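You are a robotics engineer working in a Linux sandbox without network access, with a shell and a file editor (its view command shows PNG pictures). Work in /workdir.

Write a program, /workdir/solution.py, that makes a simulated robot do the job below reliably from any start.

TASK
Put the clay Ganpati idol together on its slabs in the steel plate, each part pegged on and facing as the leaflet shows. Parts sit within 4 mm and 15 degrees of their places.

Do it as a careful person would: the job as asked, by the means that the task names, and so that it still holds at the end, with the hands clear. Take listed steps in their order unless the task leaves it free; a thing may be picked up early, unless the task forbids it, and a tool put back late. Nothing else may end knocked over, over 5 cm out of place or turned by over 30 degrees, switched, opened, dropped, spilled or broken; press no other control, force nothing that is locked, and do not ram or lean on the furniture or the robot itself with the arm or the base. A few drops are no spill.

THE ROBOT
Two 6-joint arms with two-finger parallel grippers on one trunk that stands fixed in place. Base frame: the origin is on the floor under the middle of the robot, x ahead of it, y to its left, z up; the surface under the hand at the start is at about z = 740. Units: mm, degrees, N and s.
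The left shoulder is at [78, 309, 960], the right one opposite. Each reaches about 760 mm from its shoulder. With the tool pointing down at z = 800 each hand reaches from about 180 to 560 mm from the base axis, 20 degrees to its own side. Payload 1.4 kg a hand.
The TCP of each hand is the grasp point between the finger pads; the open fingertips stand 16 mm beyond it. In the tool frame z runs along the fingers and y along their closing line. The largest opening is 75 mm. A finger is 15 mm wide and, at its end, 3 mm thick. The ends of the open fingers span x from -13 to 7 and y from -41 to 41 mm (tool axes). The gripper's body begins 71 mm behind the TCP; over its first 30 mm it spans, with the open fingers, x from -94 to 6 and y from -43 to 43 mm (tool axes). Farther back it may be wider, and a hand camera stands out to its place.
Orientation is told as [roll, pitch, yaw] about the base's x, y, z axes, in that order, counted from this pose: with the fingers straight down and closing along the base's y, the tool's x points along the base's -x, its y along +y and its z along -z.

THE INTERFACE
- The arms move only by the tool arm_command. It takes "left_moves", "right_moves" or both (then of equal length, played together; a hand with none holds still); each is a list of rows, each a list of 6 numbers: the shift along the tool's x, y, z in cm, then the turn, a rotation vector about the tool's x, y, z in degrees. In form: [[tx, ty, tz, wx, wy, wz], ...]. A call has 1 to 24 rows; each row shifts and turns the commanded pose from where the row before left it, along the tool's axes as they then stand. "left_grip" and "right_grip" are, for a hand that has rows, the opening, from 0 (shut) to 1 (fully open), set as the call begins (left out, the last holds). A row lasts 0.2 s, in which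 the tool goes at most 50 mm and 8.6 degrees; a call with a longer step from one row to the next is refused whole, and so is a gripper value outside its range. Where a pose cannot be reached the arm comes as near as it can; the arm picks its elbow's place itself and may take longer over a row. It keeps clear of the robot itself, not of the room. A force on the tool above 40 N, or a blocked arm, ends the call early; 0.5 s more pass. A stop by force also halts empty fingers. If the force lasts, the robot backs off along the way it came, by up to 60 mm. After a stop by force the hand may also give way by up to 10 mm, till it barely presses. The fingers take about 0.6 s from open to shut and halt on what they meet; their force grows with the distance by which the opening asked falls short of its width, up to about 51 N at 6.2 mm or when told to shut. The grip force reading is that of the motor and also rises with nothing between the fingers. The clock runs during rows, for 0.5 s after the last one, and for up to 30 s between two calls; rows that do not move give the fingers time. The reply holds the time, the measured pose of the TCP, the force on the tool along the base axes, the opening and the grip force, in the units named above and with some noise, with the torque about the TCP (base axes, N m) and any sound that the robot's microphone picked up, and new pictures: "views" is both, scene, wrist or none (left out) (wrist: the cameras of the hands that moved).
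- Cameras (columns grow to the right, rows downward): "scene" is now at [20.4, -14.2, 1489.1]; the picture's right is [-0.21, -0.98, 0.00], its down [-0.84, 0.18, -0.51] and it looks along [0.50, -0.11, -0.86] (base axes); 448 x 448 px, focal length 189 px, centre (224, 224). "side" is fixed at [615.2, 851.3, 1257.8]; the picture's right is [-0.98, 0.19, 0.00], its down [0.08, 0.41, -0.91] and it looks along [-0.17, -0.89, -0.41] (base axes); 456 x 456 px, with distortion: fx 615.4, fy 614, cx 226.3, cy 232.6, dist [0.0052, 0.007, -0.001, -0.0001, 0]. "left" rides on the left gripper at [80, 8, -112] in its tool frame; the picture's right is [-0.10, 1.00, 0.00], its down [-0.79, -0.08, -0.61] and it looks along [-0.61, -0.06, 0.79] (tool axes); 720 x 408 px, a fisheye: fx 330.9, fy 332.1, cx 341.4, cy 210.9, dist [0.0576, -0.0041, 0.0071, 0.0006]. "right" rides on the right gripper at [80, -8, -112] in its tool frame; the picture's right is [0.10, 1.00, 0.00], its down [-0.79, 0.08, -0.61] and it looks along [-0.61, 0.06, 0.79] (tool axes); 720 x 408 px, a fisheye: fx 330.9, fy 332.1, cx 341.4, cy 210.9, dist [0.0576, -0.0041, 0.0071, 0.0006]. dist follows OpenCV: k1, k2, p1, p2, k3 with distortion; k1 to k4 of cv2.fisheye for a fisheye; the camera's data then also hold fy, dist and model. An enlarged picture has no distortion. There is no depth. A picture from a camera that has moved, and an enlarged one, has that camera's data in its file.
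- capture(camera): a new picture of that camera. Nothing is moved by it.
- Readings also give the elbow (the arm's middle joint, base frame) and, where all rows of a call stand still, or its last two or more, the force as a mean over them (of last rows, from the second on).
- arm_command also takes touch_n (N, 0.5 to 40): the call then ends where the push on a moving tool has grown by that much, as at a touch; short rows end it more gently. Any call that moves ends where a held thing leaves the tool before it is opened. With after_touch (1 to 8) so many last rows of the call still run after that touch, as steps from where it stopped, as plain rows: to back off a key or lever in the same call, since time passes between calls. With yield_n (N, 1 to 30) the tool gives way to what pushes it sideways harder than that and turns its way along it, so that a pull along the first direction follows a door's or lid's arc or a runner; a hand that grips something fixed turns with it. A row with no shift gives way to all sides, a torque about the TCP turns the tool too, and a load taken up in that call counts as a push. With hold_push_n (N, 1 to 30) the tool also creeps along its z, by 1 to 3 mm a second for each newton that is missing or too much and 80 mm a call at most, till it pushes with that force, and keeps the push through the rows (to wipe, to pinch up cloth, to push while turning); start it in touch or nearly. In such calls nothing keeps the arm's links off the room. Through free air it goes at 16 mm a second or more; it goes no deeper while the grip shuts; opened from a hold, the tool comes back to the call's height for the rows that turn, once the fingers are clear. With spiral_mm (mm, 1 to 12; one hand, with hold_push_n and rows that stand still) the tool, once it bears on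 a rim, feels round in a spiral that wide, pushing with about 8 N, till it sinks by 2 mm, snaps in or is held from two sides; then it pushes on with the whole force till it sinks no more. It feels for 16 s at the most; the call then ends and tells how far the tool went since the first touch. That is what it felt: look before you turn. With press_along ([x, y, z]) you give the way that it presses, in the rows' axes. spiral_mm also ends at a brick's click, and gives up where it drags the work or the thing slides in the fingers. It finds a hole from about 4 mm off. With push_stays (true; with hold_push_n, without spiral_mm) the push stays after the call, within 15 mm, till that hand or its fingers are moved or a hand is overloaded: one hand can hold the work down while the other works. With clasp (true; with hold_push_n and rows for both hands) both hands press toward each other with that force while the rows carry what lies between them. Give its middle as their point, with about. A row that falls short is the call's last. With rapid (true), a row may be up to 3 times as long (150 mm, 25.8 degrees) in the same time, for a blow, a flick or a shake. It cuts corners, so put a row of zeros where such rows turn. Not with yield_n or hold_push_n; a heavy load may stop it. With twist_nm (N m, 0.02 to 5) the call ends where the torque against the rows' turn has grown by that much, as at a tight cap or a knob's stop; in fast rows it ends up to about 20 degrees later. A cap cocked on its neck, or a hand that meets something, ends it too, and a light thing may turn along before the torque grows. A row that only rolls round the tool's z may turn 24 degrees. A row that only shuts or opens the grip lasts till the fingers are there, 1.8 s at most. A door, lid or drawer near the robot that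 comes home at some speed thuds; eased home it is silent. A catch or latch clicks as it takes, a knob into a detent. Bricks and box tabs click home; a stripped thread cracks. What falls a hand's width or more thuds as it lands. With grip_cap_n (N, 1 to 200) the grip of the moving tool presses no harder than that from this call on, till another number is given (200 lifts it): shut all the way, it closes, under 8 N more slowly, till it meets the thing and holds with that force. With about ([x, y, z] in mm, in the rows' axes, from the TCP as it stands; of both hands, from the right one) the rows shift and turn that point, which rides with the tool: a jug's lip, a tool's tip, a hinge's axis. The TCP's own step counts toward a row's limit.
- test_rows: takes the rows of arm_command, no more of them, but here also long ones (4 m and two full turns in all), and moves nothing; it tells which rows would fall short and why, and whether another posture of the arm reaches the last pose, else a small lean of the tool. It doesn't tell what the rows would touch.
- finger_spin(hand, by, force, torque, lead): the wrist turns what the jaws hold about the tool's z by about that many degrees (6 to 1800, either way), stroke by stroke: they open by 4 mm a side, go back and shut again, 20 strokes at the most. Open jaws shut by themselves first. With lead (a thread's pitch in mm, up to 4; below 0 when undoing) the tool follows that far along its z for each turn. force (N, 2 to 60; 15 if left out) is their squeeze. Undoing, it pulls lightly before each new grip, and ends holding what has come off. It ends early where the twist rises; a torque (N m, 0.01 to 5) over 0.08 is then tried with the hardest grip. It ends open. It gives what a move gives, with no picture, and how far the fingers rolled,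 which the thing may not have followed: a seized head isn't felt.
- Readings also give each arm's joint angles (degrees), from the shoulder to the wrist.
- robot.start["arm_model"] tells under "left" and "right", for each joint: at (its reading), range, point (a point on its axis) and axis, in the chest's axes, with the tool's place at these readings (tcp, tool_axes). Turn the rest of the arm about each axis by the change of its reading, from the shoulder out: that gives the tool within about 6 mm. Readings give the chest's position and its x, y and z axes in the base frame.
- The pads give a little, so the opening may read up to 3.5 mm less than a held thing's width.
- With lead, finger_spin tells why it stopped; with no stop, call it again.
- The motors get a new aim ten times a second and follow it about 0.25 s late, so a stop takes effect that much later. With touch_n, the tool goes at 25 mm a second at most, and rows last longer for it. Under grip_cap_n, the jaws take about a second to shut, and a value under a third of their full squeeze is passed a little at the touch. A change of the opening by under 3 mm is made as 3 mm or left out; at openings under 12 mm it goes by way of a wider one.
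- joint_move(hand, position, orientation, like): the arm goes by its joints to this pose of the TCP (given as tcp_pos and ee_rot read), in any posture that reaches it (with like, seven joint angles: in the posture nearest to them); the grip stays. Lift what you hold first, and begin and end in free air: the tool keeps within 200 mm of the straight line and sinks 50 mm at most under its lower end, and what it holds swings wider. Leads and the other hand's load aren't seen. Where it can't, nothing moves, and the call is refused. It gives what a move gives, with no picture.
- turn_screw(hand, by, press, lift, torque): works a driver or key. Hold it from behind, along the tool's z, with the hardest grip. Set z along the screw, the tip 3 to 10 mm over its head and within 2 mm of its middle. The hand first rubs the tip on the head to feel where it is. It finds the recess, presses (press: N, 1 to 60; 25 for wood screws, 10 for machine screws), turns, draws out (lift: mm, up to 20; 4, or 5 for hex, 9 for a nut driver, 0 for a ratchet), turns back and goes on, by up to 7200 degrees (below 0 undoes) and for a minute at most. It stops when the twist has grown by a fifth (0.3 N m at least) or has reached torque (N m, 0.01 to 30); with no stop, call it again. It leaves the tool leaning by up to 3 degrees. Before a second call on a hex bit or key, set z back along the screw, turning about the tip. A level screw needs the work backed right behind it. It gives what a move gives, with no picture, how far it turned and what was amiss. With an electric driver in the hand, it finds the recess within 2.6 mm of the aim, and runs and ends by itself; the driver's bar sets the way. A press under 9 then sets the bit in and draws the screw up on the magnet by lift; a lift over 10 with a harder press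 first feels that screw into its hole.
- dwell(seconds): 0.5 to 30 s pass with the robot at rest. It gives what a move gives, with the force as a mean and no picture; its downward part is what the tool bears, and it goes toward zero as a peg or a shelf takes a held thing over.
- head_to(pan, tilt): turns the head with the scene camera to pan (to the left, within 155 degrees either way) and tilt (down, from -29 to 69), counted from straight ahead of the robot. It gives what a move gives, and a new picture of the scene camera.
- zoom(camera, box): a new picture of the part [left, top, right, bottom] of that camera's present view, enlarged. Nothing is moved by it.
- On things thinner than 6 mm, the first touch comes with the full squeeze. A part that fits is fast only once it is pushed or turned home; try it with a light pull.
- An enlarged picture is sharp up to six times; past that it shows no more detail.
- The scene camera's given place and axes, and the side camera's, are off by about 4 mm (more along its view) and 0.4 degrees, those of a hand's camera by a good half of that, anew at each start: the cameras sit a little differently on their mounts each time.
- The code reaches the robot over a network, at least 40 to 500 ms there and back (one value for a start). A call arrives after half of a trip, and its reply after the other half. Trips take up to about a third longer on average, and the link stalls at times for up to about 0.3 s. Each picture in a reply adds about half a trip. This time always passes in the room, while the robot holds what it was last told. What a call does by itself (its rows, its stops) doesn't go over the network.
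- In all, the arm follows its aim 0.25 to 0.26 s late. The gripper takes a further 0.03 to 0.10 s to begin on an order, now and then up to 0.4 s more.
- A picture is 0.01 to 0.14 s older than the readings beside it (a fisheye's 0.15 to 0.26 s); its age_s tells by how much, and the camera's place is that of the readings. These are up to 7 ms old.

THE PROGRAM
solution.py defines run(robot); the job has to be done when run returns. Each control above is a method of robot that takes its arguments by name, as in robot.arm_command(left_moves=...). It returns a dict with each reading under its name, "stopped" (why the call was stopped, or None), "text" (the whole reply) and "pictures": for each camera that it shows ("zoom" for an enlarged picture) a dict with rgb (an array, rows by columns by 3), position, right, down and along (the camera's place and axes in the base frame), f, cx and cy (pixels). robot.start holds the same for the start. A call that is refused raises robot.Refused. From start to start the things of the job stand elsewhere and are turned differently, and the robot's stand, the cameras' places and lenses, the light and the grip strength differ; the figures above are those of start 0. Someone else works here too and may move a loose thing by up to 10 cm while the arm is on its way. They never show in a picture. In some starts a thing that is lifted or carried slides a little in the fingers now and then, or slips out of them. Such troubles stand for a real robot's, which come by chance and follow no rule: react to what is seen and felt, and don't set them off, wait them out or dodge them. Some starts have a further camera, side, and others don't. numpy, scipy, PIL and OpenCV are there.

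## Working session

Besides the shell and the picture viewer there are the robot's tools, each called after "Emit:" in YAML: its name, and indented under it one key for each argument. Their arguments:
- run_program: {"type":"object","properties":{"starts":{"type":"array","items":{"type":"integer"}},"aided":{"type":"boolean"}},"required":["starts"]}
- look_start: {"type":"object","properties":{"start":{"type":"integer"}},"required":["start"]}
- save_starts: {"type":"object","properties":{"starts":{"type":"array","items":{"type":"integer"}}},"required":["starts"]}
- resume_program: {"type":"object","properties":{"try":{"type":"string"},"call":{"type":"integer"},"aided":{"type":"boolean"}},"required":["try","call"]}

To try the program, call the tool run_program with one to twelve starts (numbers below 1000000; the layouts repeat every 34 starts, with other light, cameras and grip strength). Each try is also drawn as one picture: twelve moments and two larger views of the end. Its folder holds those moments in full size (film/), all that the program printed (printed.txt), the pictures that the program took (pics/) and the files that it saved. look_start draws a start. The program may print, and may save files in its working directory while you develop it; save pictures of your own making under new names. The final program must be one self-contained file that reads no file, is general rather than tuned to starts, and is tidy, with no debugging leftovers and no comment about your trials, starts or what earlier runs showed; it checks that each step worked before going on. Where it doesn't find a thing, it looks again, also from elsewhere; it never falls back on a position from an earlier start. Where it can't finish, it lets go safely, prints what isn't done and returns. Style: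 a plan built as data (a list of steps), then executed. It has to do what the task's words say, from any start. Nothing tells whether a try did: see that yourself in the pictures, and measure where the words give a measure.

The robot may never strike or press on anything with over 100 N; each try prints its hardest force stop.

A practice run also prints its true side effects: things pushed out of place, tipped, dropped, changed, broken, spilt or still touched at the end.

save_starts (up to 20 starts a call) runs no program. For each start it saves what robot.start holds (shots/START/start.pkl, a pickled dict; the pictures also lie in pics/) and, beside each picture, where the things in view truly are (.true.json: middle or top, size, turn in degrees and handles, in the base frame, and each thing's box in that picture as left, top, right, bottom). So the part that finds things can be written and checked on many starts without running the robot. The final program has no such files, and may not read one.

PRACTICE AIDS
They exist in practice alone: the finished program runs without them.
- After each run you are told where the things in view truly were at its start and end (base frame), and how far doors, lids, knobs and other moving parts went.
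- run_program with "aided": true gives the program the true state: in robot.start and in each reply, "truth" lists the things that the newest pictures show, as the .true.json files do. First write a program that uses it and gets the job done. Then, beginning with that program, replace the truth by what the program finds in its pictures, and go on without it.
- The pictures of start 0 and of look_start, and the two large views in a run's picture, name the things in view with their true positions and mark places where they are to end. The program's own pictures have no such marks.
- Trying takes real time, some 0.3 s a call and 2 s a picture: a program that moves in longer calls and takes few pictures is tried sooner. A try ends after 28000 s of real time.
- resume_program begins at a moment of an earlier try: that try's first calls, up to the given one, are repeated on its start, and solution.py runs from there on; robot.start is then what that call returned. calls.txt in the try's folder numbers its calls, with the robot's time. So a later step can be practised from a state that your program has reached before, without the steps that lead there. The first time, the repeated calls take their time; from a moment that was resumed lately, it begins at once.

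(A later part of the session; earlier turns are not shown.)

View /workdir/tmp/a.png

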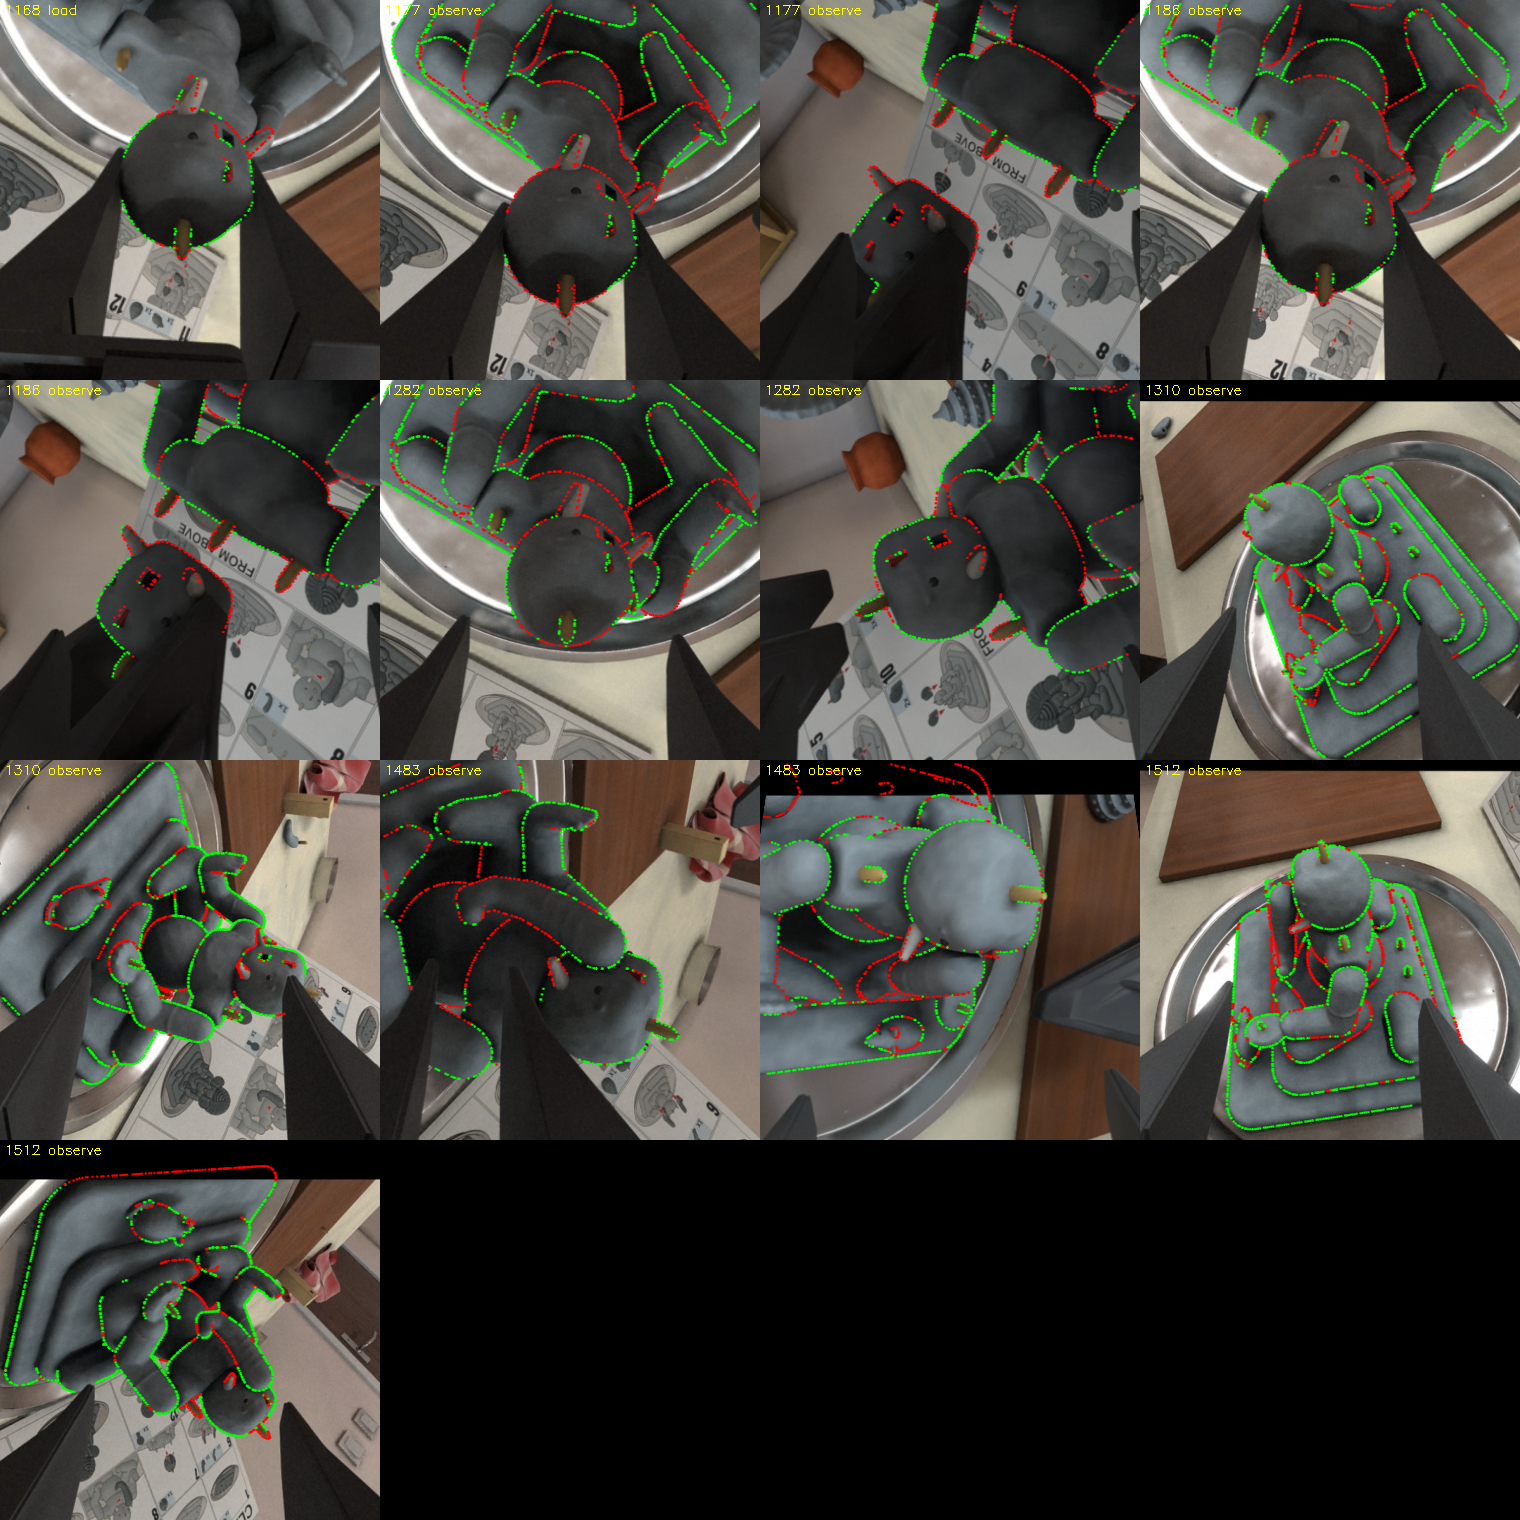

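```bash
cd /workdir && cat src/44_outlines.py dev/train.py dev/lab2.py dev/pack.py; ls -la tmp/lab_* tmp/net*
```

```text
# ======================================================================== clay and its outlines in a picture

LAYERS = ((4, 12), (12, 12), (12, 16), (16, 16), (16, 24), (24, 24), (24, 24), (24, 24), (24, 24), (24, 16), (16, 12),
          (12, 12), (12, 5))


@functools.cache
def filters():
    numbers = np.frombuffer(lzma.decompress(base64.b85decode(''.join(WEIGHTS.split()))), np.int8) / np.float32(64)
    pieces = np.split(numbers, np.cumsum([n for ins, outs in LAYERS for n in (9 * ins * outs, outs)]))
    return [(w.reshape(3, len(b), -1), b[:, None, None]) for w, b in zip(pieces[:-1:2], pieces[1::2])]


def clay_maps(rgb):
    """A small U-Net's five maps: clay, and outlines of clay or pegs that face right, down, left and up."""
    def layer(x):
        weights, bias = next(stack)
        rows, stride = x.shape[1], x.shape[2] + 2
        flat = np.pad(x, ((0, 0), (1, 2), (1, 1))).reshape(len(x), -1)
        taps = np.concatenate([flat[:, k:k + (rows + 2) * stride] for k in range(3)])
        y = sum(weights[k] @ taps[:, k * stride:(k + rows) * stride] for k in range(3))
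        return y.reshape(-1, rows, stride)[..., :-2] + bias

    def bent(x, layers=1):
        for _ in range(layers):
            x = layer(x)
            x = np.maximum(x, x / 10)
        return x

    def halve(x):
        return (x[:, ::2, ::2] + x[:, 1::2, ::2] + x[:, ::2, 1::2] + x[:, 1::2, 1::2]) / 4

    stack, (height, width) = iter(filters()), rgb.shape[:2]
    r, g, b = np.log(np.pad(np.moveaxis(rgb, 2, 0), ((0, 0), (0, -height % 16), (0, -width % 16)), 'edge')
                     + np.float32(12))
    light = (r + g + b) / 3
    levels = [bent(np.stack([1.5 * (light - 4.6), 3 * (r - b) - 1, 4 * (r + b - 2 * g),
                             8 * (light - cv2.GaussianBlur(light, (0, 0), 3))]), 2)]
    for layers in (2, 2, 1, 1):
        levels.append(bent(halve(levels[-1]), layers))
    x = levels.pop()
    while levels:
        x = bent(levels.pop() + x.repeat(2, 1).repeat(2, 2))
    return np.moveaxis(expit(layer(x))[:, :height, :width], 0, 2)


def facings(ways):
    """How much directions in a picture face right, down, left and up."""
    ways = unit(ways)
    return np.maximum(np.concatenate([ways, -ways], -1), 0)


def sample(image, uv):
    """A picture's values at pixels (m, n, 2); nothing beyond its edges."""
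    return cv2.remap(image, (uv - 0.5).astype(np.float32), None, cv2.INTER_LINEAR)


def nearest_edges(view, uv, across, reach):
    """For outline pixels with their normals (pixels a mm): how far out (mm) the like edge lies, and its strength."""
    fine = 0.5 / norm(across).mean()
    out = np.arange(-np.ceil(2.5 * reach / fine) - 2, np.ceil(2.5 * reach / fine) + 3) * fine
    answer = np.einsum('ijk,ik->ij', sample(view.edges, uv[:, None] + across[:, None] * out[:, None]), facings(across))
    answer = ndimage.gaussian_filter1d(answer, 1.2)
    before, here, after = answer[:, :-2], answer[:, 1:-1], answer[:, 2:]
    worth = (here >= before) * (here > after) * np.sqrt(here) * np.exp(-0.5 * (out[1:-1] / reach) ** 2)
    best = np.arange(len(uv)), worth.argmax(1)
    between_samples = (before - after)[best] / np.minimum((before - 2 * here + after)[best], -1e-6) / 2
    return (out[1:-1][best[1]] + fine * np.clip(between_samples, -0.5, 0.5),
            np.clip(here[best] * 2.5 - 0.15, 0, 1) * (worth[best] > 0.01))
"""python train.py iterations lr [init.pkl] -> tmp/net.pkl ; trains on tmp/lab_*.pkl"""
import os; os.environ['OMP_NUM_THREADS']='1'; os.environ['OPENBLAS_NUM_THREADS']='1'
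import numpy as np,cv2,pickle,glob,sys,time,multiprocessing as mp
cv2.setNumThreads(1)
F=np.float32; S=96
LAY=[(4,12),(12,12),(12,16),(16,16),(16,24),(24,24),(24,24),(24,24),(24,24),(24,16),(16,12),(12,12),(12,5)]
def features(rgb):
    L=np.log(rgb.astype(F)+12); r,g,b=np.moveaxis(L,-1,0); lum=(r+g+b)/3
    return np.stack([1.5*(lum-4.6),3*(r-b)-1,4*(r+b-2*g),8*(lum-cv2.GaussianBlur(lum,(0,0),3))])
OFFS=np.stack(np.meshgrid(np.arange(-4,5),np.arange(-4,5)),-1).reshape(-1,2); OFFS=OFFS[(OFFS**2).sum(1)<=17]
GRID=np.stack(np.meshgrid(np.arange(S),np.arange(S)),-1).astype(F)-S/2
def cut(L,im,m,g):
    P=L['pts']; H,W=m.shape; u=g.random()
    if len(P) and u<.72:
        w=L.get('w'); c=P[g.integers(len(P)) if w is None else g.choice(len(P),p=w/w.sum()),:2]+g.normal(0,18,2)
    else: c=g.uniform(0,1,2)*[W,H]
    c=np.clip(c,30,[W-30,H-30]); k=np.exp(g.uniform(*np.log([.85,1.35] if L['h']=='scene' else [.55,1.12]))); a=g.uniform(0,6.3)
    R=np.array([[np.cos(a),-np.sin(a)],[np.sin(a),np.cos(a)]])*[g.choice([-1,1]),1]; A=R*k; t=S/2-A@c
    M=np.c_[A,t-.5+A@[.5,.5]]; M2=np.c_[2*A,2*t-.5+2*A@[.5,.5]]
    x=cv2.resize(cv2.warpAffine(im,M2,(2*S,2*S),flags=cv2.INTER_LINEAR,borderMode=cv2.BORDER_REFLECT),(S,S),interpolation=cv2.INTER_AREA).astype(F)
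    y=cv2.warpAffine(m,M,(S,S),flags=cv2.INTER_NEAREST,borderValue=6); p=P[:,:2]@A.T+t; n=P[:,2:]@R.T; ok=(abs(p-S/2)<S/2+3).all(1); return x,y,p[ok],n[ok]
def patch(L,im,m,g):
    x,y,p,n=cut(L,im,m,g); E=np.zeros((4,S*S),F)
    if len(p):
        q=p.astype(int)[:,None]+OFFS; d=q+.5-p[:,None]; dn=(d*n[:,None]).sum(2); dt2=(d*d).sum(2)-dn*dn; v=(np.exp(-dn*dn/2/1.2**2-np.maximum(dt2-2.,0)/2.5)).astype(F); ok=((q>=0)&(q<S)).all(2)
        for ax in(0,1): np.maximum.at(E.reshape(-1),(((ax+2*(n[:,ax]<0))*S*S)[:,None]+q[...,1]*S+q[...,0])[ok],(v*abs(n[:,ax,None]).astype(F))[ok])
    x=x/255
    if g.random()<.25:
        a=g.uniform(0,6.3); s=GRID@F([np.cos(a),np.sin(a)])+F(g.normal(0,25)); s=s if g.random()<.5 else F(g.uniform(5,40))-abs(s); s=1/(1+np.exp(np.clip(-s/F(g.uniform(.8,6)),-20,20)))
        gain=np.exp(g.uniform(.25,.7))*F([1.07,1,.9]); x=x*(1+s[...,None]*(gain-1).astype(F))/F(g.uniform(1,1.4))
    lum=x.mean(2,keepdims=True); x=np.maximum(lum+(x-lum)*F(np.exp(g.normal(0,.12))),0)
    x=(x/.4)**F(np.exp(g.normal(0,.1)))*.4*np.exp(g.normal(0,.17)+g.normal(0,.02,3)+g.normal(0,.035)*np.array([1,0,-1])).astype(F)
    if g.random()<.35: x=cv2.GaussianBlur(x,(0,0),g.uniform(.4,1.1))
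    x=x*255
    if g.random()<.5: x=x+cv2.GaussianBlur(g.standard_normal((S,S,3),F),(0,0),g.uniform(.3,1))*F(g.uniform(0,4))
    return features(np.clip(x,0,255).round()),np.concatenate([(y==1)[None],E.reshape(4,S,S)]).astype(F),y
def load():
    out=[]
    for f in sorted(glob.glob('/workdir/tmp/lab_*.pkl')): out+=pickle.load(open(f,'rb'))
    return out
def batches(seed,B=8):
    D=load(); g=np.random.default_rng(seed); w=np.array([L.get('weight',2.5 if L['h']=='scene' else 1.) for L in D]); pool=[]
    while True:
        while len(pool)<300:
            L=D[g.choice(len(D),p=w/w.sum())]; im=cv2.imdecode(L['jpg'],1); m=cv2.imdecode(L['mask'],0)
            pool+=[p for p in (patch(L,im,m,g) for _ in range(4)) if (p[2]==6).mean()<.6]
        b=[pool.pop(g.integers(len(pool))) for _ in range(B)]; yield np.stack([p[0] for p in b],1),np.stack([p[1] for p in b],1),np.stack([p[2] for p in b])
def taps(x):
    C,B,H,W=x.shape; Wp=W+1; N=B*(H+1)*Wp; t=np.zeros((3,C,N+2*Wp),F); t[1,:,Wp:Wp+N].reshape(C,B,H+1,Wp)[:,:,:H,:W]=x
    t[0,:,1:]=t[1,:,:-1]; t[2,:,:-1]=t[1,:,1:]; return t.reshape(3*C,-1),N,Wp
def gemm(w,t,N,Wp,shape):
    y=w[0]@t[:,:N]; y+=w[1]@t[:,Wp:Wp+N]; y+=w[2]@t[:,2*Wp:]; _,B,H,W=shape; return y.reshape(-1,B,H+1,Wp)[:,:,:H,:W]
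def pool(x): a=x[:,:,::2]+x[:,:,1::2]; return a[...,::2]+a[...,1::2]
def up(x): return x.repeat(2,3).repeat(2,2)
def net(P,x,grad=None):
    K={}
    def conv(i,x):
        w,b=P[2*i],P[2*i+1]; t,N,Wp=taps(x); y=gemm(w.reshape(3,len(b),-1),t,N,Wp,x.shape)+b[:,None,None,None]
        if i<12: y=np.maximum(y,F(.1)*y)
        K[i]=t,y; return y
    a=conv(1,conv(0,x)); b=conv(3,conv(2,pool(a)*F(.25))); c=conv(5,conv(4,pool(b)*F(.25))); d=conv(6,pool(c)*F(.25)); e=conv(7,pool(d)*F(.25))
    y=conv(12,conv(11,a+up(conv(10,b+up(conv(9,c+up(conv(8,d+up(e)))))))))
    if grad is None: return y
    G=[None]*26
    def back(i,g):
        t,y=K.pop(i); w=P[2*i]
        if i<12: g=g*((y>0)*F(.9)+F(.1))
        tg,N,Wp=taps(g); O=len(g); gf=tg[O:2*O,Wp:Wp+N]; G[2*i]=np.stack([gf@t[:,k*Wp:k*Wp+N].T for k in range(3)]).reshape(w.shape); G[2*i+1]=gf.sum(1)
        if i: return gemm(np.ascontiguousarray(w[::-1,:,::-1].transpose(0,3,2,1)).reshape(3,w.shape[3],-1),tg,N,Wp,g.shape)
    g,loss=grad(y); ga=back(11,back(12,g)); gb=back(10,pool(ga)); gc=back(9,pool(gb)); gd=back(8,pool(gc))
    gd=gd+up(back(7,pool(gd))*F(.25)); gc=gc+up(back(6,gd)*F(.25)); gb=gb+up(back(4,back(5,gc))*F(.25)); ga=ga+up(back(2,back(3,gb))*F(.25)); back(0,back(1,ga)); return G,loss
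def infer(P,rgb):
    h,w=rgb.shape[:2]; x=np.pad(features(rgb),((0,0),(0,-h%16),(0,-w%16)),'edge'); return 1/(1+np.exp(-np.clip(net(P,x[:,None])[:,0,:h,:w],-20,20)))
def feed(q,seed):
    for b in batches(seed): q.put(b)
STEP=F(1/64)
def quant(P): return [np.clip(np.rint(p/STEP),-127,127)*STEP for p in P]
if __name__=='__main__':
    n,lr=int(sys.argv[1]),float(sys.argv[2]); g=np.random.default_rng(0); P=[]
    for i,o in LAY: P+=[(g.normal(size=(3,o,3,i))*np.sqrt(1.3/9/i)).astype(F),np.zeros(o,F)]
    P[24]*=.3; P[25][:]=[-1,-1.9,-1.9,-1.9,-1.9]
    if len(sys.argv)>3: P=pickle.load(open(sys.argv[3],'rb'))
    if os.environ.get('ONE'): src=batches(int(time.time())); get=lambda:next(src)
    else: q=mp.Queue(4); mp.Process(target=feed,args=(q,int(time.time())),daemon=True).start(); get=q.get
    M=[p*0 for p in P]; V=[p*0 for p in P]; acc=[]; t0=time.time()
    for it in range(1,n+1):
        x,t,m=get(); w=np.concatenate([(m<2)[None]*F(1),np.broadcast_to((m!=6)*F(3),(4,)+m.shape)])/F(m.size)
        def grad(y):
            p=1/(1+np.exp(-np.clip(y,-20,20))); e=(p-t)*w
            return e,([(abs(e[0])).sum(),(e[1:]*(p-t)[1:]).sum()/((w[1:]*t[1:]**2).sum()+1e-3)] if it%5==0 else None)
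        G,loss=net(quant(P) if it>.85*n else P,x,grad)
        if loss: acc.append(loss)
        r=lr*min(it/100,1,.01+1.3*(1-it/n)); gn=np.sqrt(sum((a*a).sum() for a in G)); avg=gn if it==1 else .98*avg+.02*min(gn,2*avg); sc=F(min(1,1.5*avg/gn))
        for k,p in enumerate(P):
            a=G[k]*sc; M[k]=.92*M[k]+.08*a
            if p.ndim>1 and 0<k<24:
                u=(.92*M[k]+.08*a).transpose(1,0,2,3).reshape(p.shape[1],-1); U,_,Vt=np.linalg.svd(u,full_matrices=False); u=(U@Vt).reshape(p.shape[1],3,3,-1).transpose(1,0,2,3); p*=F(1-r*.03); p-=F(r)*u
            else: V[k]=.99*V[k]+.01*a*a; p-=F(r*.2)*M[k]/(np.sqrt(V[k]/(1-.99**it))+1e-9); np.clip(p,-1.98,1.98,out=p)
        if it%max(n//20,1)==0: print(it,'%.0fs'%(time.time()-t0),np.mean(acc,0).round(4),flush=True); acc=[]; pickle.dump(P,open('/workdir/tmp/net.pkl','wb'))
"""Labels from pictures with roughly known bodies, using the fit of the program (net + plain gradients)."""
import sys,os; sys.path.insert(0,'/workdir/dev')
from data import *
import shapefit as SF, lib
import hashlib
def solids():
    key='/workdir/tmp/sol_%s.pkl'%hashlib.md5((open(SF.SRC).read()+open('/workdir/src/40_solids.py').read()).encode()).hexdigest()[:8]
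    if os.path.exists(key): return pickle.load(open(key,'rb'))
    S={k:Solid(getattr(lib,SF.NAME[k]),*SF.box(k),step=1. if k=='halo' else .7,margin=4) for k in SF.NAME}
    S['slabs']=Solid(slabs,(-102,-92,0),(102,84,40),1.,4); S['finger']=Solid(finger,(-95,0,-63),(8,23,17),1.); S['wrist']=Solid(wrist,(-96,-45,-190),(106,45,-60),2.)
    S['palm']=Solid(palm_,(-96,-45,-90),(8,45,-60),1.); os.system('rm -f /workdir/tmp/sol_*.pkl'); pickle.dump(S,open(key,'wb')); return S
def palm_(p): return block(p,(-44,0,-74),(50,44,12),2)
import lab2 as _self; palm_=_self.palm_ if __name__=='__main__' else palm_
SOL=solids()
def grippers(G,eye):
    out=[]
    for T,gap in G:
        out+=[Body(SOL['finger'],T@pose(np.diag([1,sg,1]),(0,sg*gap/2,0))) for sg in(1,-1)]; w=Body(SOL['wrist'],T); out.append(Body(SOL['palm'],T) if w.distance(eye[None])[0]<5 else w)
    return out
def scaled(v,k):
    if k>=1: return View(v.rgb,v.T,v.f,v.c)
    n=int(round(v.rgb.shape[0]*k)); k=n/v.rgb.shape[0]; return View(cv2.resize(v.rgb,None,fx=k,fy=k,interpolation=cv2.INTER_AREA),v.T,v.f*k,v.c*k)
def boost(v,gain=.45):
    F=SF.feat(v); gx=cv2.Sobel(F,cv2.CV_32F,1,0)/8; gy=cv2.Sobel(F,cv2.CV_32F,0,1)/8; a,b=(gx*gx).sum(2),(gy*gy).sum(2); m=np.sqrt(a+b)+1e-6
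    s=gain*m*m/(m*m+.025**2+cv2.dilate(m,np.ones((7,7)))**2*.7)*1.7; e=np.dstack([np.sqrt(a)/m*s,np.sqrt(b)/m*s]*2)
    v.__dict__['maps']=(v.maps[0],np.float32(v.maps[1]+e*(1-v.maps[1])*.8)); return v
def depth(b,v):
    h,w=v.rgb.shape[:2]; P=apply(b.T,b.solid.points); z=(P-v.eye)@v.T[:3,2]; P,z=P[z>10],z[z>10]; uv=v.project(P)+40; k=(uv>=0).all(1)&(uv[:,0]<w+80)&(uv[:,1]<h+80)
    if not k.any(): return None
    uv,z=uv[k].astype(int),z[k]; D=np.full((h+80,w+80),1e4,np.float32); np.minimum.at(D,(uv[:,1],uv[:,0]),z); n=min(int(v.f[0]/np.percentile(z,3)*b.solid.step*1.6)+2,41)|1; K=np.ones((n,n),np.uint8)
    return cv2.dilate(cv2.erode(D,K),K)[40:-40,40:-40]
def disc(r): r=max(int(r+.5),1); return cv2.getStructuringElement(cv2.MORPH_ELLIPSE,(2*r+1,)*2)
def label(v,bodies,grips,good=.6,gain=.45,snap=(.7,.6),trust=()):
    """bodies: {name:(kind,T,sure)}"""
    rgb=v.rgb; boost(v,gain); block_=grippers(grips,v.eye); th={}
    for n,(k,T,sure) in bodies.items():
        c=apply(T,SOL[k].centre); far=v.scale(c)<.9; th[n]=(SOL[k],loosely(T,c,*((0,0) if far or not sure else (.15,.6) if k=='slabs' else snap if sure==2 else (.7,1.5))))
    sh=Shot(v,(v.T,Play(.05,.4)),th,block_); fit([sh],(2.5,1.6,1.1,.9)); v=sh.view; sh.trace(.4); mask=np.zeros(rgb.shape[:2],np.uint8); Zb=np.full(mask.shape,1e4,np.float32); who=mask.copy(); unk=mask.copy(); pts=[np.zeros((0,5))]; Q={}
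    for n,(k,T,sure) in bodies.items():
        b=Body(SOL[k],end_of(th[n][1]))
        if (b.centre-v.eye)@v.T[:3,2]<0: continue
        D=depth(b,v)
        if D is None: continue
        q,ln=agreement([sh],n); sc=v.scale(b.centre); ok=sure and sc>.9 and (q>(good if k!='slabs' else good-.1) or (n in trust and q>good-.25) or (sure==2 and ln<25)); Q[n]=round(q,2)
        if ok:
            who[D<Zb]=1; Zb=np.minimum(Zb,D)
            if n in sh.rims: _,_,uv,d=sh.traced(n); pts.append(np.c_[uv,unit(d),np.full(len(uv),.3 if k=='slabs' else 3 if n in trust else 1)])
        else: unk|=cv2.dilate(np.uint8(D<np.minimum(Zb+30,9e3)),disc((4 if sure else 12)*sc))
    for b in block_:
        D=depth(b,v)
        if D is not None: who[D<Zb]=2; Zb=np.minimum(Zb,D)
    cl=np.uint8(who==1); mask[cv2.dilate(cl,disc(1))>0]=2; mask[cv2.erode(cl,disc(1))>0]=1; g=np.uint8(who==2)
    mask[(cv2.dilate(g,disc(6))>0)&(cv2.dilate(cl,disc(6))>0)]=2; mask[(unk>0)&(cv2.erode(g,disc(12))==0)]=6
    pts=np.concatenate(pts).astype(np.float32)
    return dict(jpg=cv2.imencode('.jpg',rgb,[cv2.IMWRITE_JPEG_QUALITY,95,cv2.IMWRITE_JPEG_SAMPLING_FACTOR,cv2.IMWRITE_JPEG_SAMPLING_FACTOR_444])[1],mask=cv2.imencode('.png',mask)[1],pts=pts[:,:4].copy(),w=pts[:,4].copy(),q=Q,h='hand')
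def draw(sh,names=None,size=None):
    im=sh.picture.rgb.copy(); k=(size or im.shape[1])/im.shape[1]; im=cv2.resize(im,None,fx=k,fy=k,interpolation=cv2.INTER_AREA if k<1 else cv2.INTER_LINEAR)
    for n in sh.rims:
        if names is None or n in names:
            _,_,uv,d=sh.traced(n); m,s=nearest_edges(sh.picture,uv,d,.9)
            for p,a in zip(uv,(s>.2)&(abs(m)<.8)): cv2.circle(im,tuple((p*k*16-8).astype(int)),11,(0,255,0) if a else (255,0,0),-1,cv2.LINE_AA,4)
    return im
import pickle,lzma,base64,numpy as np,sys,textwrap
P=pickle.load(open(sys.argv[1] if len(sys.argv)>1 else '/workdir/tmp/net.pkl','rb'))
q=np.concatenate([np.clip(np.rint(p*64),-127,127).astype(np.int8).ravel() for p in P])
t=base64.b85encode(lzma.compress(q.tobytes(),filters=[dict(id=lzma.FILTER_LZMA2,lc=0,lp=0,pb=0,dict_size=65536)])).decode()
open('/workdir/src/99_weights.py','w').write('# ======================================================================== the U-Net\'s weights, as packed 64ths\n\nWEIGHTS = """\n'+'\n'.join(t[i:i+120] for i in range(0,len(t),120))+'\n"""\n')
print(len(q),len(t),q.std())
-rw-r--r-- 1 agent agent 15155503 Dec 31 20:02 tmp/lab_007_0.pkl
-rw-r--r-- 1 agent agent 14617724 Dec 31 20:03 tmp/lab_007_1.pkl
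-rw-r--r-- 1 agent agent 17179392 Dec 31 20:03 tmp/lab_007_10.pkl
-rw-r--r-- 1 agent agent 13495255 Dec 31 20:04 tmp/lab_007_14.pkl
-rw-r--r-- 1 agent agent 13995670 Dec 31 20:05 tmp/lab_007_15.pkl
-rw-r--r-- 1 agent agent 17116492 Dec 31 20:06 tmp/lab_007_17.pkl
-rw-r--r-- 1 agent agent 15171340 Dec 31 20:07 tmp/lab_007_19.pkl
-rw-r--r-- 1 agent agent 16347201 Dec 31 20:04 tmp/lab_007_3.pkl
-rw-r--r-- 1 agent agent 16468926 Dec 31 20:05 tmp/lab_007_4.pkl
-rw-r--r-- 1 agent agent 17157494 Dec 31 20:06 tmp/lab_007_5.pkl
-rw-r--r-- 1 agent agent 15819071 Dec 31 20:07 tmp/lab_007_6.pkl
-rw-r--r-- 1 agent agent 15669993 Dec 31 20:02 tmp/lab_007_7.pkl
-rw-r--r-- 1 agent agent  3918021 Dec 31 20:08 tmp/lab_010_13.pkl
-rw-r--r-- 1 agent agent  3776819 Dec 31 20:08 tmp/lab_010_5.pkl
-rw-r--r-- 1 agent agent  3861302 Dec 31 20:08 tmp/lab_010_9.pkl
-rw-r--r-- 1 agent agent  1993557 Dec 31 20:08 tmp/lab_012_13.pkl
-rw-r--r-- 1 agent agent  1783959 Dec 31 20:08 tmp/lab_012_5.pkl
-rw-r--r-- 1 agent agent  2558209 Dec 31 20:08 tmp/lab_012_9.pkl
-rw-r--r-- 1 agent agent   149822 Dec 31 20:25 tmp/net.pkl
-rw-r--r-- 1 agent agent   149822 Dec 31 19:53 tmp/net1.pkl
```

```bash
cd /workdir && cat src/30_camera.py; for s in 0 4 5 6 13; do echo "== $s"; grep "STATE\|TROUBLE\|STOPPED" runs/017_start$s/say.txt | cut -c1-120 | awk '{k=$3 $4 $5; if (k!=p && k!=pp) print; pp=p; p=k}' | head -34 | tr '\n' '|'; echo; done
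```

```text
# ======================================================================== cameras

class View:
    """One picture with its camera. T takes the camera's axes (right, down, along) to the base frame.

    A picture from a gripper also tells its hand, and the grippers' bodies that stood in it."""

    def __init__(self, rgb, T, f, c, fisheye=None):
        self.rgb, self.T, self.f, self.c, self.fisheye = rgb, T, np.broadcast_to(f, 2), np.asarray(c), fisheye
        self.hand, self.hidden_by = None, []

    @classmethod
    def of(cls, picture):
        U, _, Vt = np.linalg.svd(np.stack([picture['right'], picture['down'], picture['along']], 1))
        return cls(picture['rgb'], pose(U @ Vt, picture['position']), [picture['f'], picture.get('fy', picture['f'])],
                   [picture['cx'], picture['cy']], picture['dist'] if picture.get('model') == 'fisheye' else None)

    @property
    def eye(self):
        return self.T[:3, 3]

    def maps(self):
        band = 16 * max(10, 16000 // self.rgb.shape[1])
        tops = range(0, len(self.rgb), band)
        maps = np.concatenate([clay_maps(self.rgb[max(top - 48, 0):top + band + 48])[min(top, 48):][:band] for top in tops])
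        maps *= self.rgb.any(2, keepdims=True)
        return np.ascontiguousarray(maps[..., 0]), np.ascontiguousarray(maps[..., 1:])

    @property
    def clay(self):
        return self.maps[0]

    @property
    def edges(self):
        return self.maps[1]

    def at(self, T):
        """The same picture with its camera's pose told in another frame."""
        view = copy.copy(self)
        view.T = T
        return view

    def pixels(self, P):
        """Pixels of points given in the camera's axes."""
        if self.fisheye is None:
            return P[..., :2] / np.maximum(P[..., 2:], 1.0) * self.f + self.c
        r = np.hypot(P[..., 0], P[..., 1]) + 1e-9
        a = np.arctan2(r, P[..., 2])
        bent = a * np.polyval([*self.fisheye[::-1], 1], a * a)
        return P[..., :2] * (bent / r)[..., None] * self.f + self.c

    def project(self, points):
        return self.pixels((np.asarray(points, float) - self.eye) @ self.T[:3, :3])

    def rays(self, uv):
        m = (np.asarray(uv, float) - self.c) / self.f
        return unit(np.concatenate([m, np.ones_like(m[..., :1])], -1)) @ self.T[:3, :3].T

    def on_level(self, uv, z):
        d = self.rays(uv)
        return self.eye + d * ((z - self.eye[2]) / d[..., 2:])

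    def scale(self, point):
        """Pixels to the millimetre at a point."""
        return self.f[0] / norm(np.asarray(point, float) - self.eye)

    def shows(self, uv, border=2):
        return ((uv > border) & (uv < np.array(self.rgb.shape[1::-1]) - border)).all(-1)

    def repaint(self, other, image=None):
        """Another view's picture, or a map laid over that, as this camera sees it from the same place."""
        mine, its = (np.array([[v.f[0], 0, v.c[0] - 0.5], [0, v.f[1], v.c[1] - 0.5], [0, 0, 1]]) for v in (self, other))
        return cv2.warpPerspective(other.rgb if image is None else image,
                                   mine @ self.T[:3, :3].T @ other.T[:3, :3] @ np.linalg.inv(its), self.rgb.shape[1::-1])

    def facing(self, centre, radius, scale):
        """The picture as a camera at the same place would take it that looks straight at a point."""
        half = int(radius * scale)
        view = View(np.zeros((2 * half, 2 * half, 3), np.uint8), pose(frame(centre - self.eye, self.T[:3, 0]), self.eye),
                    scale * norm(centre - self.eye), (half, half))
        view.hand, view.hidden_by = self.hand, self.hidden_by
        view.rgb = view.repaint(self, cv2.GaussianBlur(self.rgb, (0, 0), max(0.3, 0.35 * self.f[0] / view.f[0])))
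        return view
== 0
152 t246 STATE right bolster cpu 26|306 t502 STATE left bolster cpu 44|352 t575 TROUBLE left bolster it has slid in the fingers|409 t655 STATE belly cpu 50|517 t824 STATE right leg cpu 58|624 t1002 STATE left leg cpu 68|720 t1155 STATE mouse cpu 76|901 t1442 TROUBLE mouse it does not sit as it should|2771 t4183 TROUBLE mouse there is no way to take it|3712 t5552 TROUBLE mouse it is nowhere to be seen|
== 4
149 t229 STATE right bolster cpu 30|246 t375 STATE left bolster cpu 38|344 t515 STATE belly cpu 44|434 t646 STATE right leg cpu 53|569 t862 TROUBLE right leg the right arm was stopped: out of reach|
== 5
171 t226 STATE right bolster cpu 27|259 t346 STATE left bolster cpu 36|352 t472 STATE belly cpu 44|456 t611 STATE right leg cpu 51|553 t742 STATE left leg cpu 60|636 t846 STATE mouse cpu 69|746 t993 STATE chest cpu 75|846 t1127 STATE blessing arm cpu 84|939 t1252 STATE open-handed arm cpu 92|1022 t1364 STATE head cpu 101|1109 t1486 STATE trunk cpu 112|1264 t1709 STATE right ear cpu 134|1361 t1846 STATE left ear cpu 146|1423 t1936 TROUBLE left ear it is not where it was seen|1492 t2032 TROUBLE left ear it has slid in the fingers|1541 t2096 STATE crown cpu 164|1665 t2265 STATE modak cpu 177|1756 t2388 STATE halo cpu 184|1773 t2425 TROUBLE halo the right arm finds no way|
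== 6
151 t236 STATE right bolster cpu 29|235 t357 STATE left bolster cpu 35|335 t507 STATE belly cpu 44|440 t663 STATE right leg cpu 51|467 t702 TROUBLE right leg the right arm finds no way|671 t1031 STATE left leg cpu 79|754 t1149 STATE mouse cpu 86|839 t1276 TROUBLE mouse it does not lie in the fingers as it did|894 t1351 STATE chest cpu 92|1005 t1520 STATE blessing arm cpu 103|1116 t1702 STATE open-handed arm cpu 117|1195 t1826 STATE head cpu 129|1359 t2085 STATE trunk cpu 151|1500 t2309 STATE right ear cpu 169|1581 t2441 TROUBLE right ear the right arm was stopped: out of reach|1689 t2618 TROUBLE right ear it does not lie in the fingers as it did|
== 13
168 t209 STATE right bolster cpu 27|260 t319 STATE left bolster cpu 34|429 t539 STATE belly cpu 48|561 t710 STATE right leg cpu 57|661 t838 STATE left leg cpu 67|744 t937 STATE mouse cpu 75|827 t1033 STATE chest cpu 81|921 t1147 STATE blessing arm cpu 88|1028 t1289 STATE open-handed arm cpu 97|1109 t1386 STATE head cpu 106|1195 t1494 STATE trunk cpu 115|1297 t1629 STATE right ear cpu 132|1419 t1792 STATE left ear cpu 150|1591 t2044 STATE crown cpu 178|1685 t2166 STATE modak cpu 187|1785 t2298 STATE halo cpu 194|1803 t2332 TROUBLE halo the right arm finds no way|1993 t2613 TROUBLE halo it does not lie in the fingers as it did|
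```

```bash
cd /workdir && cat > dev/say.sh <<'E'
#!/bin/bash
# say.sh run first last : lines of say.txt between two call numbers, without the fit details
awk -v a=$2 -v b=$3 '$1+0>=a && $1+0<=b' /workdir/runs/$1/say.txt | sed 's/np.float64(\([-0-9.inf]*\))/\1/g' | grep -v "${4:-fitted}" | cut -c1-150
E
chmod +x dev/say.sh; dev/say.sh 017_start0 306 409; echo; dev/say.sh 017_start0 780 1010; echo;  dev/say.sh 017_start4 434 640
```

```text
306 t502 shares 0.88 0.7 [1.1 1.7]
306 t502 STATE left bolster cpu 44
315 t516 seen bolster False 0.99 [-0.1 -1.   2.7]
315 t516 seen modak False 1.0 [-0.1 -0.2  4.3]
315 t516 direct [(3.0, 'right')]
315 t516 PICK bolster right 23 11
322 t529 sighted 1.0 [0.3 0.9 0.2] [-0.1 -0.1  0.3]
330 t540 sighted 1.0 [0.1 0.1 0.2] [-0.1 -0.2  0.2]
337 t553 gripped 23.3 22.3 19.0 [-1.1 -0.1 -0.4]
344 t564 load 1 0.99 [0.  0.5 0.4] [-0.9 -0.8 -0.3] 22.3
344 t564 onward [(0.6, 'seat')]
352 t575 load 7 0.59 [-1.5 -0.2 -0.4] [  0.3 -14.9   0.4] 22.3
352 t575 TROUBLE left bolster it has slid in the fingers
354 t578 STATE left bolster cpu 48
354 t578 onward [(0.7, 'seat')]
358 t581 load 7 0.77 [ 0.5 -0.   0.2] [ 0.  13.7 -0.4] 22.3
358 t581 TROUBLE left bolster it has slid in the fingers
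360 t584 STATE left bolster cpu 48
360 t584 onward [(0.7, 'seat')]
364 t588 load 7 0.85 [ 0.6 -0.   0.9] [ 0.1 -0.3  0.7] 22.3
373 t597 shares 0.72 0.46 [29.5  1.6  1.7]
382 t610 shares 0.74 0.53 [17.   1.2  1.1]
396 t638 lowered -0.37
399 t640 shares 0.73 0.51 [-1.1  0.5  1.3]
409 t655 shares 0.76 0.58 [1.1 2.1]
409 t655 STATE belly cpu 50

781 t1257 STATE mouse cpu 81
800 t1281 seen mouse True 0.83 [-0.1  1.6  2.5]
800 t1281 seen modak False 0.24 [-2.7 -1.2  3.1]
800 t1281 direct [(11.0, 'left'), (4.5, 'right')]
800 t1281 PICK mouse right 18 0
807 t1294 sighted 0.85 [ 0.5 -0.4 -0.3] [-0.3  0.3 -0.1]
813 t1303 sighted 0.87 [-0.3  0.2 -0.1] [ 0.2 -0.2  0.1]
819 t1314 gripped 18.4 17.1 20.2 [ 0.1  2.7 -1.1]
825 t1323 load 7 0.8 [-0.6  0.5 -0.1] [-1.2 -0.5 -0.1] 17.1
825 t1323 onward [(0.7, 'seat')]
831 t1331 load 7 0.19 [ 0.2 -0.6 -0. ] [ 1.6 -2.1 -1.5] 17.1
841 t1345 shares 0.51 0.49 [35.3  2.1  0.2]
850 t1358 shares 0.48 0.5 [14.2  1.2  0.1]
857 t1372 lowered -0.8
860 t1373 shares 0.5 0.5 [-0.5  0.5  0.6]
869 t1387 shares 0.44 0.51 [0.7 1.3]
901 t1442 reviewed 0.28 [1.  1.2]
901 t1442 TROUBLE mouse it does not sit as it should
903 t1446 STATE mouse cpu 88
913 t1459 seen mouse True 0.34 [0.4 1.1 2.2]
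940 t1494 seen head False 0.81 [-2.8 -1.2 -2.4]
953 t1512 seen halo False 0.84 [ 1.8 -0.5  1.1]
953 t1512 seen crown False 0.82 [ 0.7 -0.   1.4]
964 t1529 seen halo True 0.84 [-1.4  0.7  0.8]
964 t1529 seen crown True 0.84 [-3.3 -0.4  3.6]
964 t1529 seen trunk False 0.08 [-1.1  2.6 -5.4]
973 t1544 seen ear False 0.89 [ 0.3  0.1 -0.2]
973 t1544 seen chest False 0.97 [0.8 0.2 0.4]
981 t1558 seen chest True 0.97 [-0.1 -0.4 -0.4]
981 t1558 seen ear True 0.95 [ 0.3 -0.6 -0.2]
990 t1571 seen modak True 1.0 [ 0.1  0.2 -0.7]
990 t1571 seen open_arm False 0.98 [ 0.2 -0.7  2.4]
990 t1571 seen trunk False 0.16 [0.8 1.7 0.2]
1001 t1588 seen halo True 0.63 [ 1.  -0.4 -0.5]

434 t646 shares 0.77 0.77 [0.7 0.6]
434 t646 STATE right leg cpu 53
449 t669 seen right_leg False 0.97 [ 1.6 -0.2 -3.3]
449 t669 seen ear False 0.06 [-1.5  0.8  3.1]
449 t669 direct []
449 t669 detours left 35 [(45.3, 'rest'), (21.5, 'rest'), (19.6, 'rest'), (16.9, 'pass')]
449 t669 detours right 44 [(45.3, 'rest'), (23.0, 'rest'), (19.5, 'rest'), (18.7, 'pass')]
449 t669 PICK right_leg left 23 62
459 t699 sighted 0.94 [-2.  -0.7 -2.2] [-0.3 -0.2  0. ]
464 t706 sighted 0.94 [-0.8 -0.6 -0.2] [ 0.2 -0.4  0.2]
470 t714 sighted 1.0 [-1.   0.1  0.2] [-0.1 -0.   0. ]
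476 t724 gripped 23.2 22.4 16.6 [-1.9 -0.9  0.1]
482 t732 load 1 0.91 [ 0.1 -1.2  0.7] [ 0.6 -1.5  1.1] 22.4
482 t732 onward [(11.8, 'pass')]
488 t741 load 1 0.98 [-0.8  1.5  0.1] [0.6 2.7 0.8] 22.4
496 t753 sighted 0.98 [-0.7  2.7  5. ] [ 1.7 -0.6  1.1]
503 t764 sighted 0.67 [ 3.3 -3.9  1.2] [0.4 0.4 0.9]
508 t770 sighted 0.8 [-1.2  1.3 -0.3] [0.2 0.1 0.1]
516 t783 gripped 27.0 25.6 18.7 [-0.7  0.2 -0.5]
526 t796 load 7 0.53 [-0.4 -0.1  0.4] [-0.3 -0.1  0.2] 25.6
526 t796 STATE right leg cpu 68
526 t796 onward [(1.6, 'seat')]
532 t806 load 7 0.71 [0.4 0.7 0.6] [-0.8 -0.  -0.7] 25.6
542 t818 shares 0.66 0.72 [35.5  1.5  1.2]
550 t828 shares 0.61 0.72 [18.8  0.5  0.7]
560 t849 lowered -1.2
563 t850 shares 0.61 0.65 [-1.   0.8  0.5]
569 t862 TROUBLE right leg the right arm was stopped: out of reach
573 t866 STATE right leg cpu 70
608 t909 seen ear True 0.91 [1.5 0.7 0.3]
608 t909 seen mouse False 0.86 [-3.5 -1.9 -2.9]
620 t928 seen crown False 0.78 [-0.1  0.2  2.7]
628 t944 seen blessing_arm False 0.97 [-2.8 -1.3 -0. ]
638 t960 seen halo False 0.88 [ 2.  -1.7  1.4]
```

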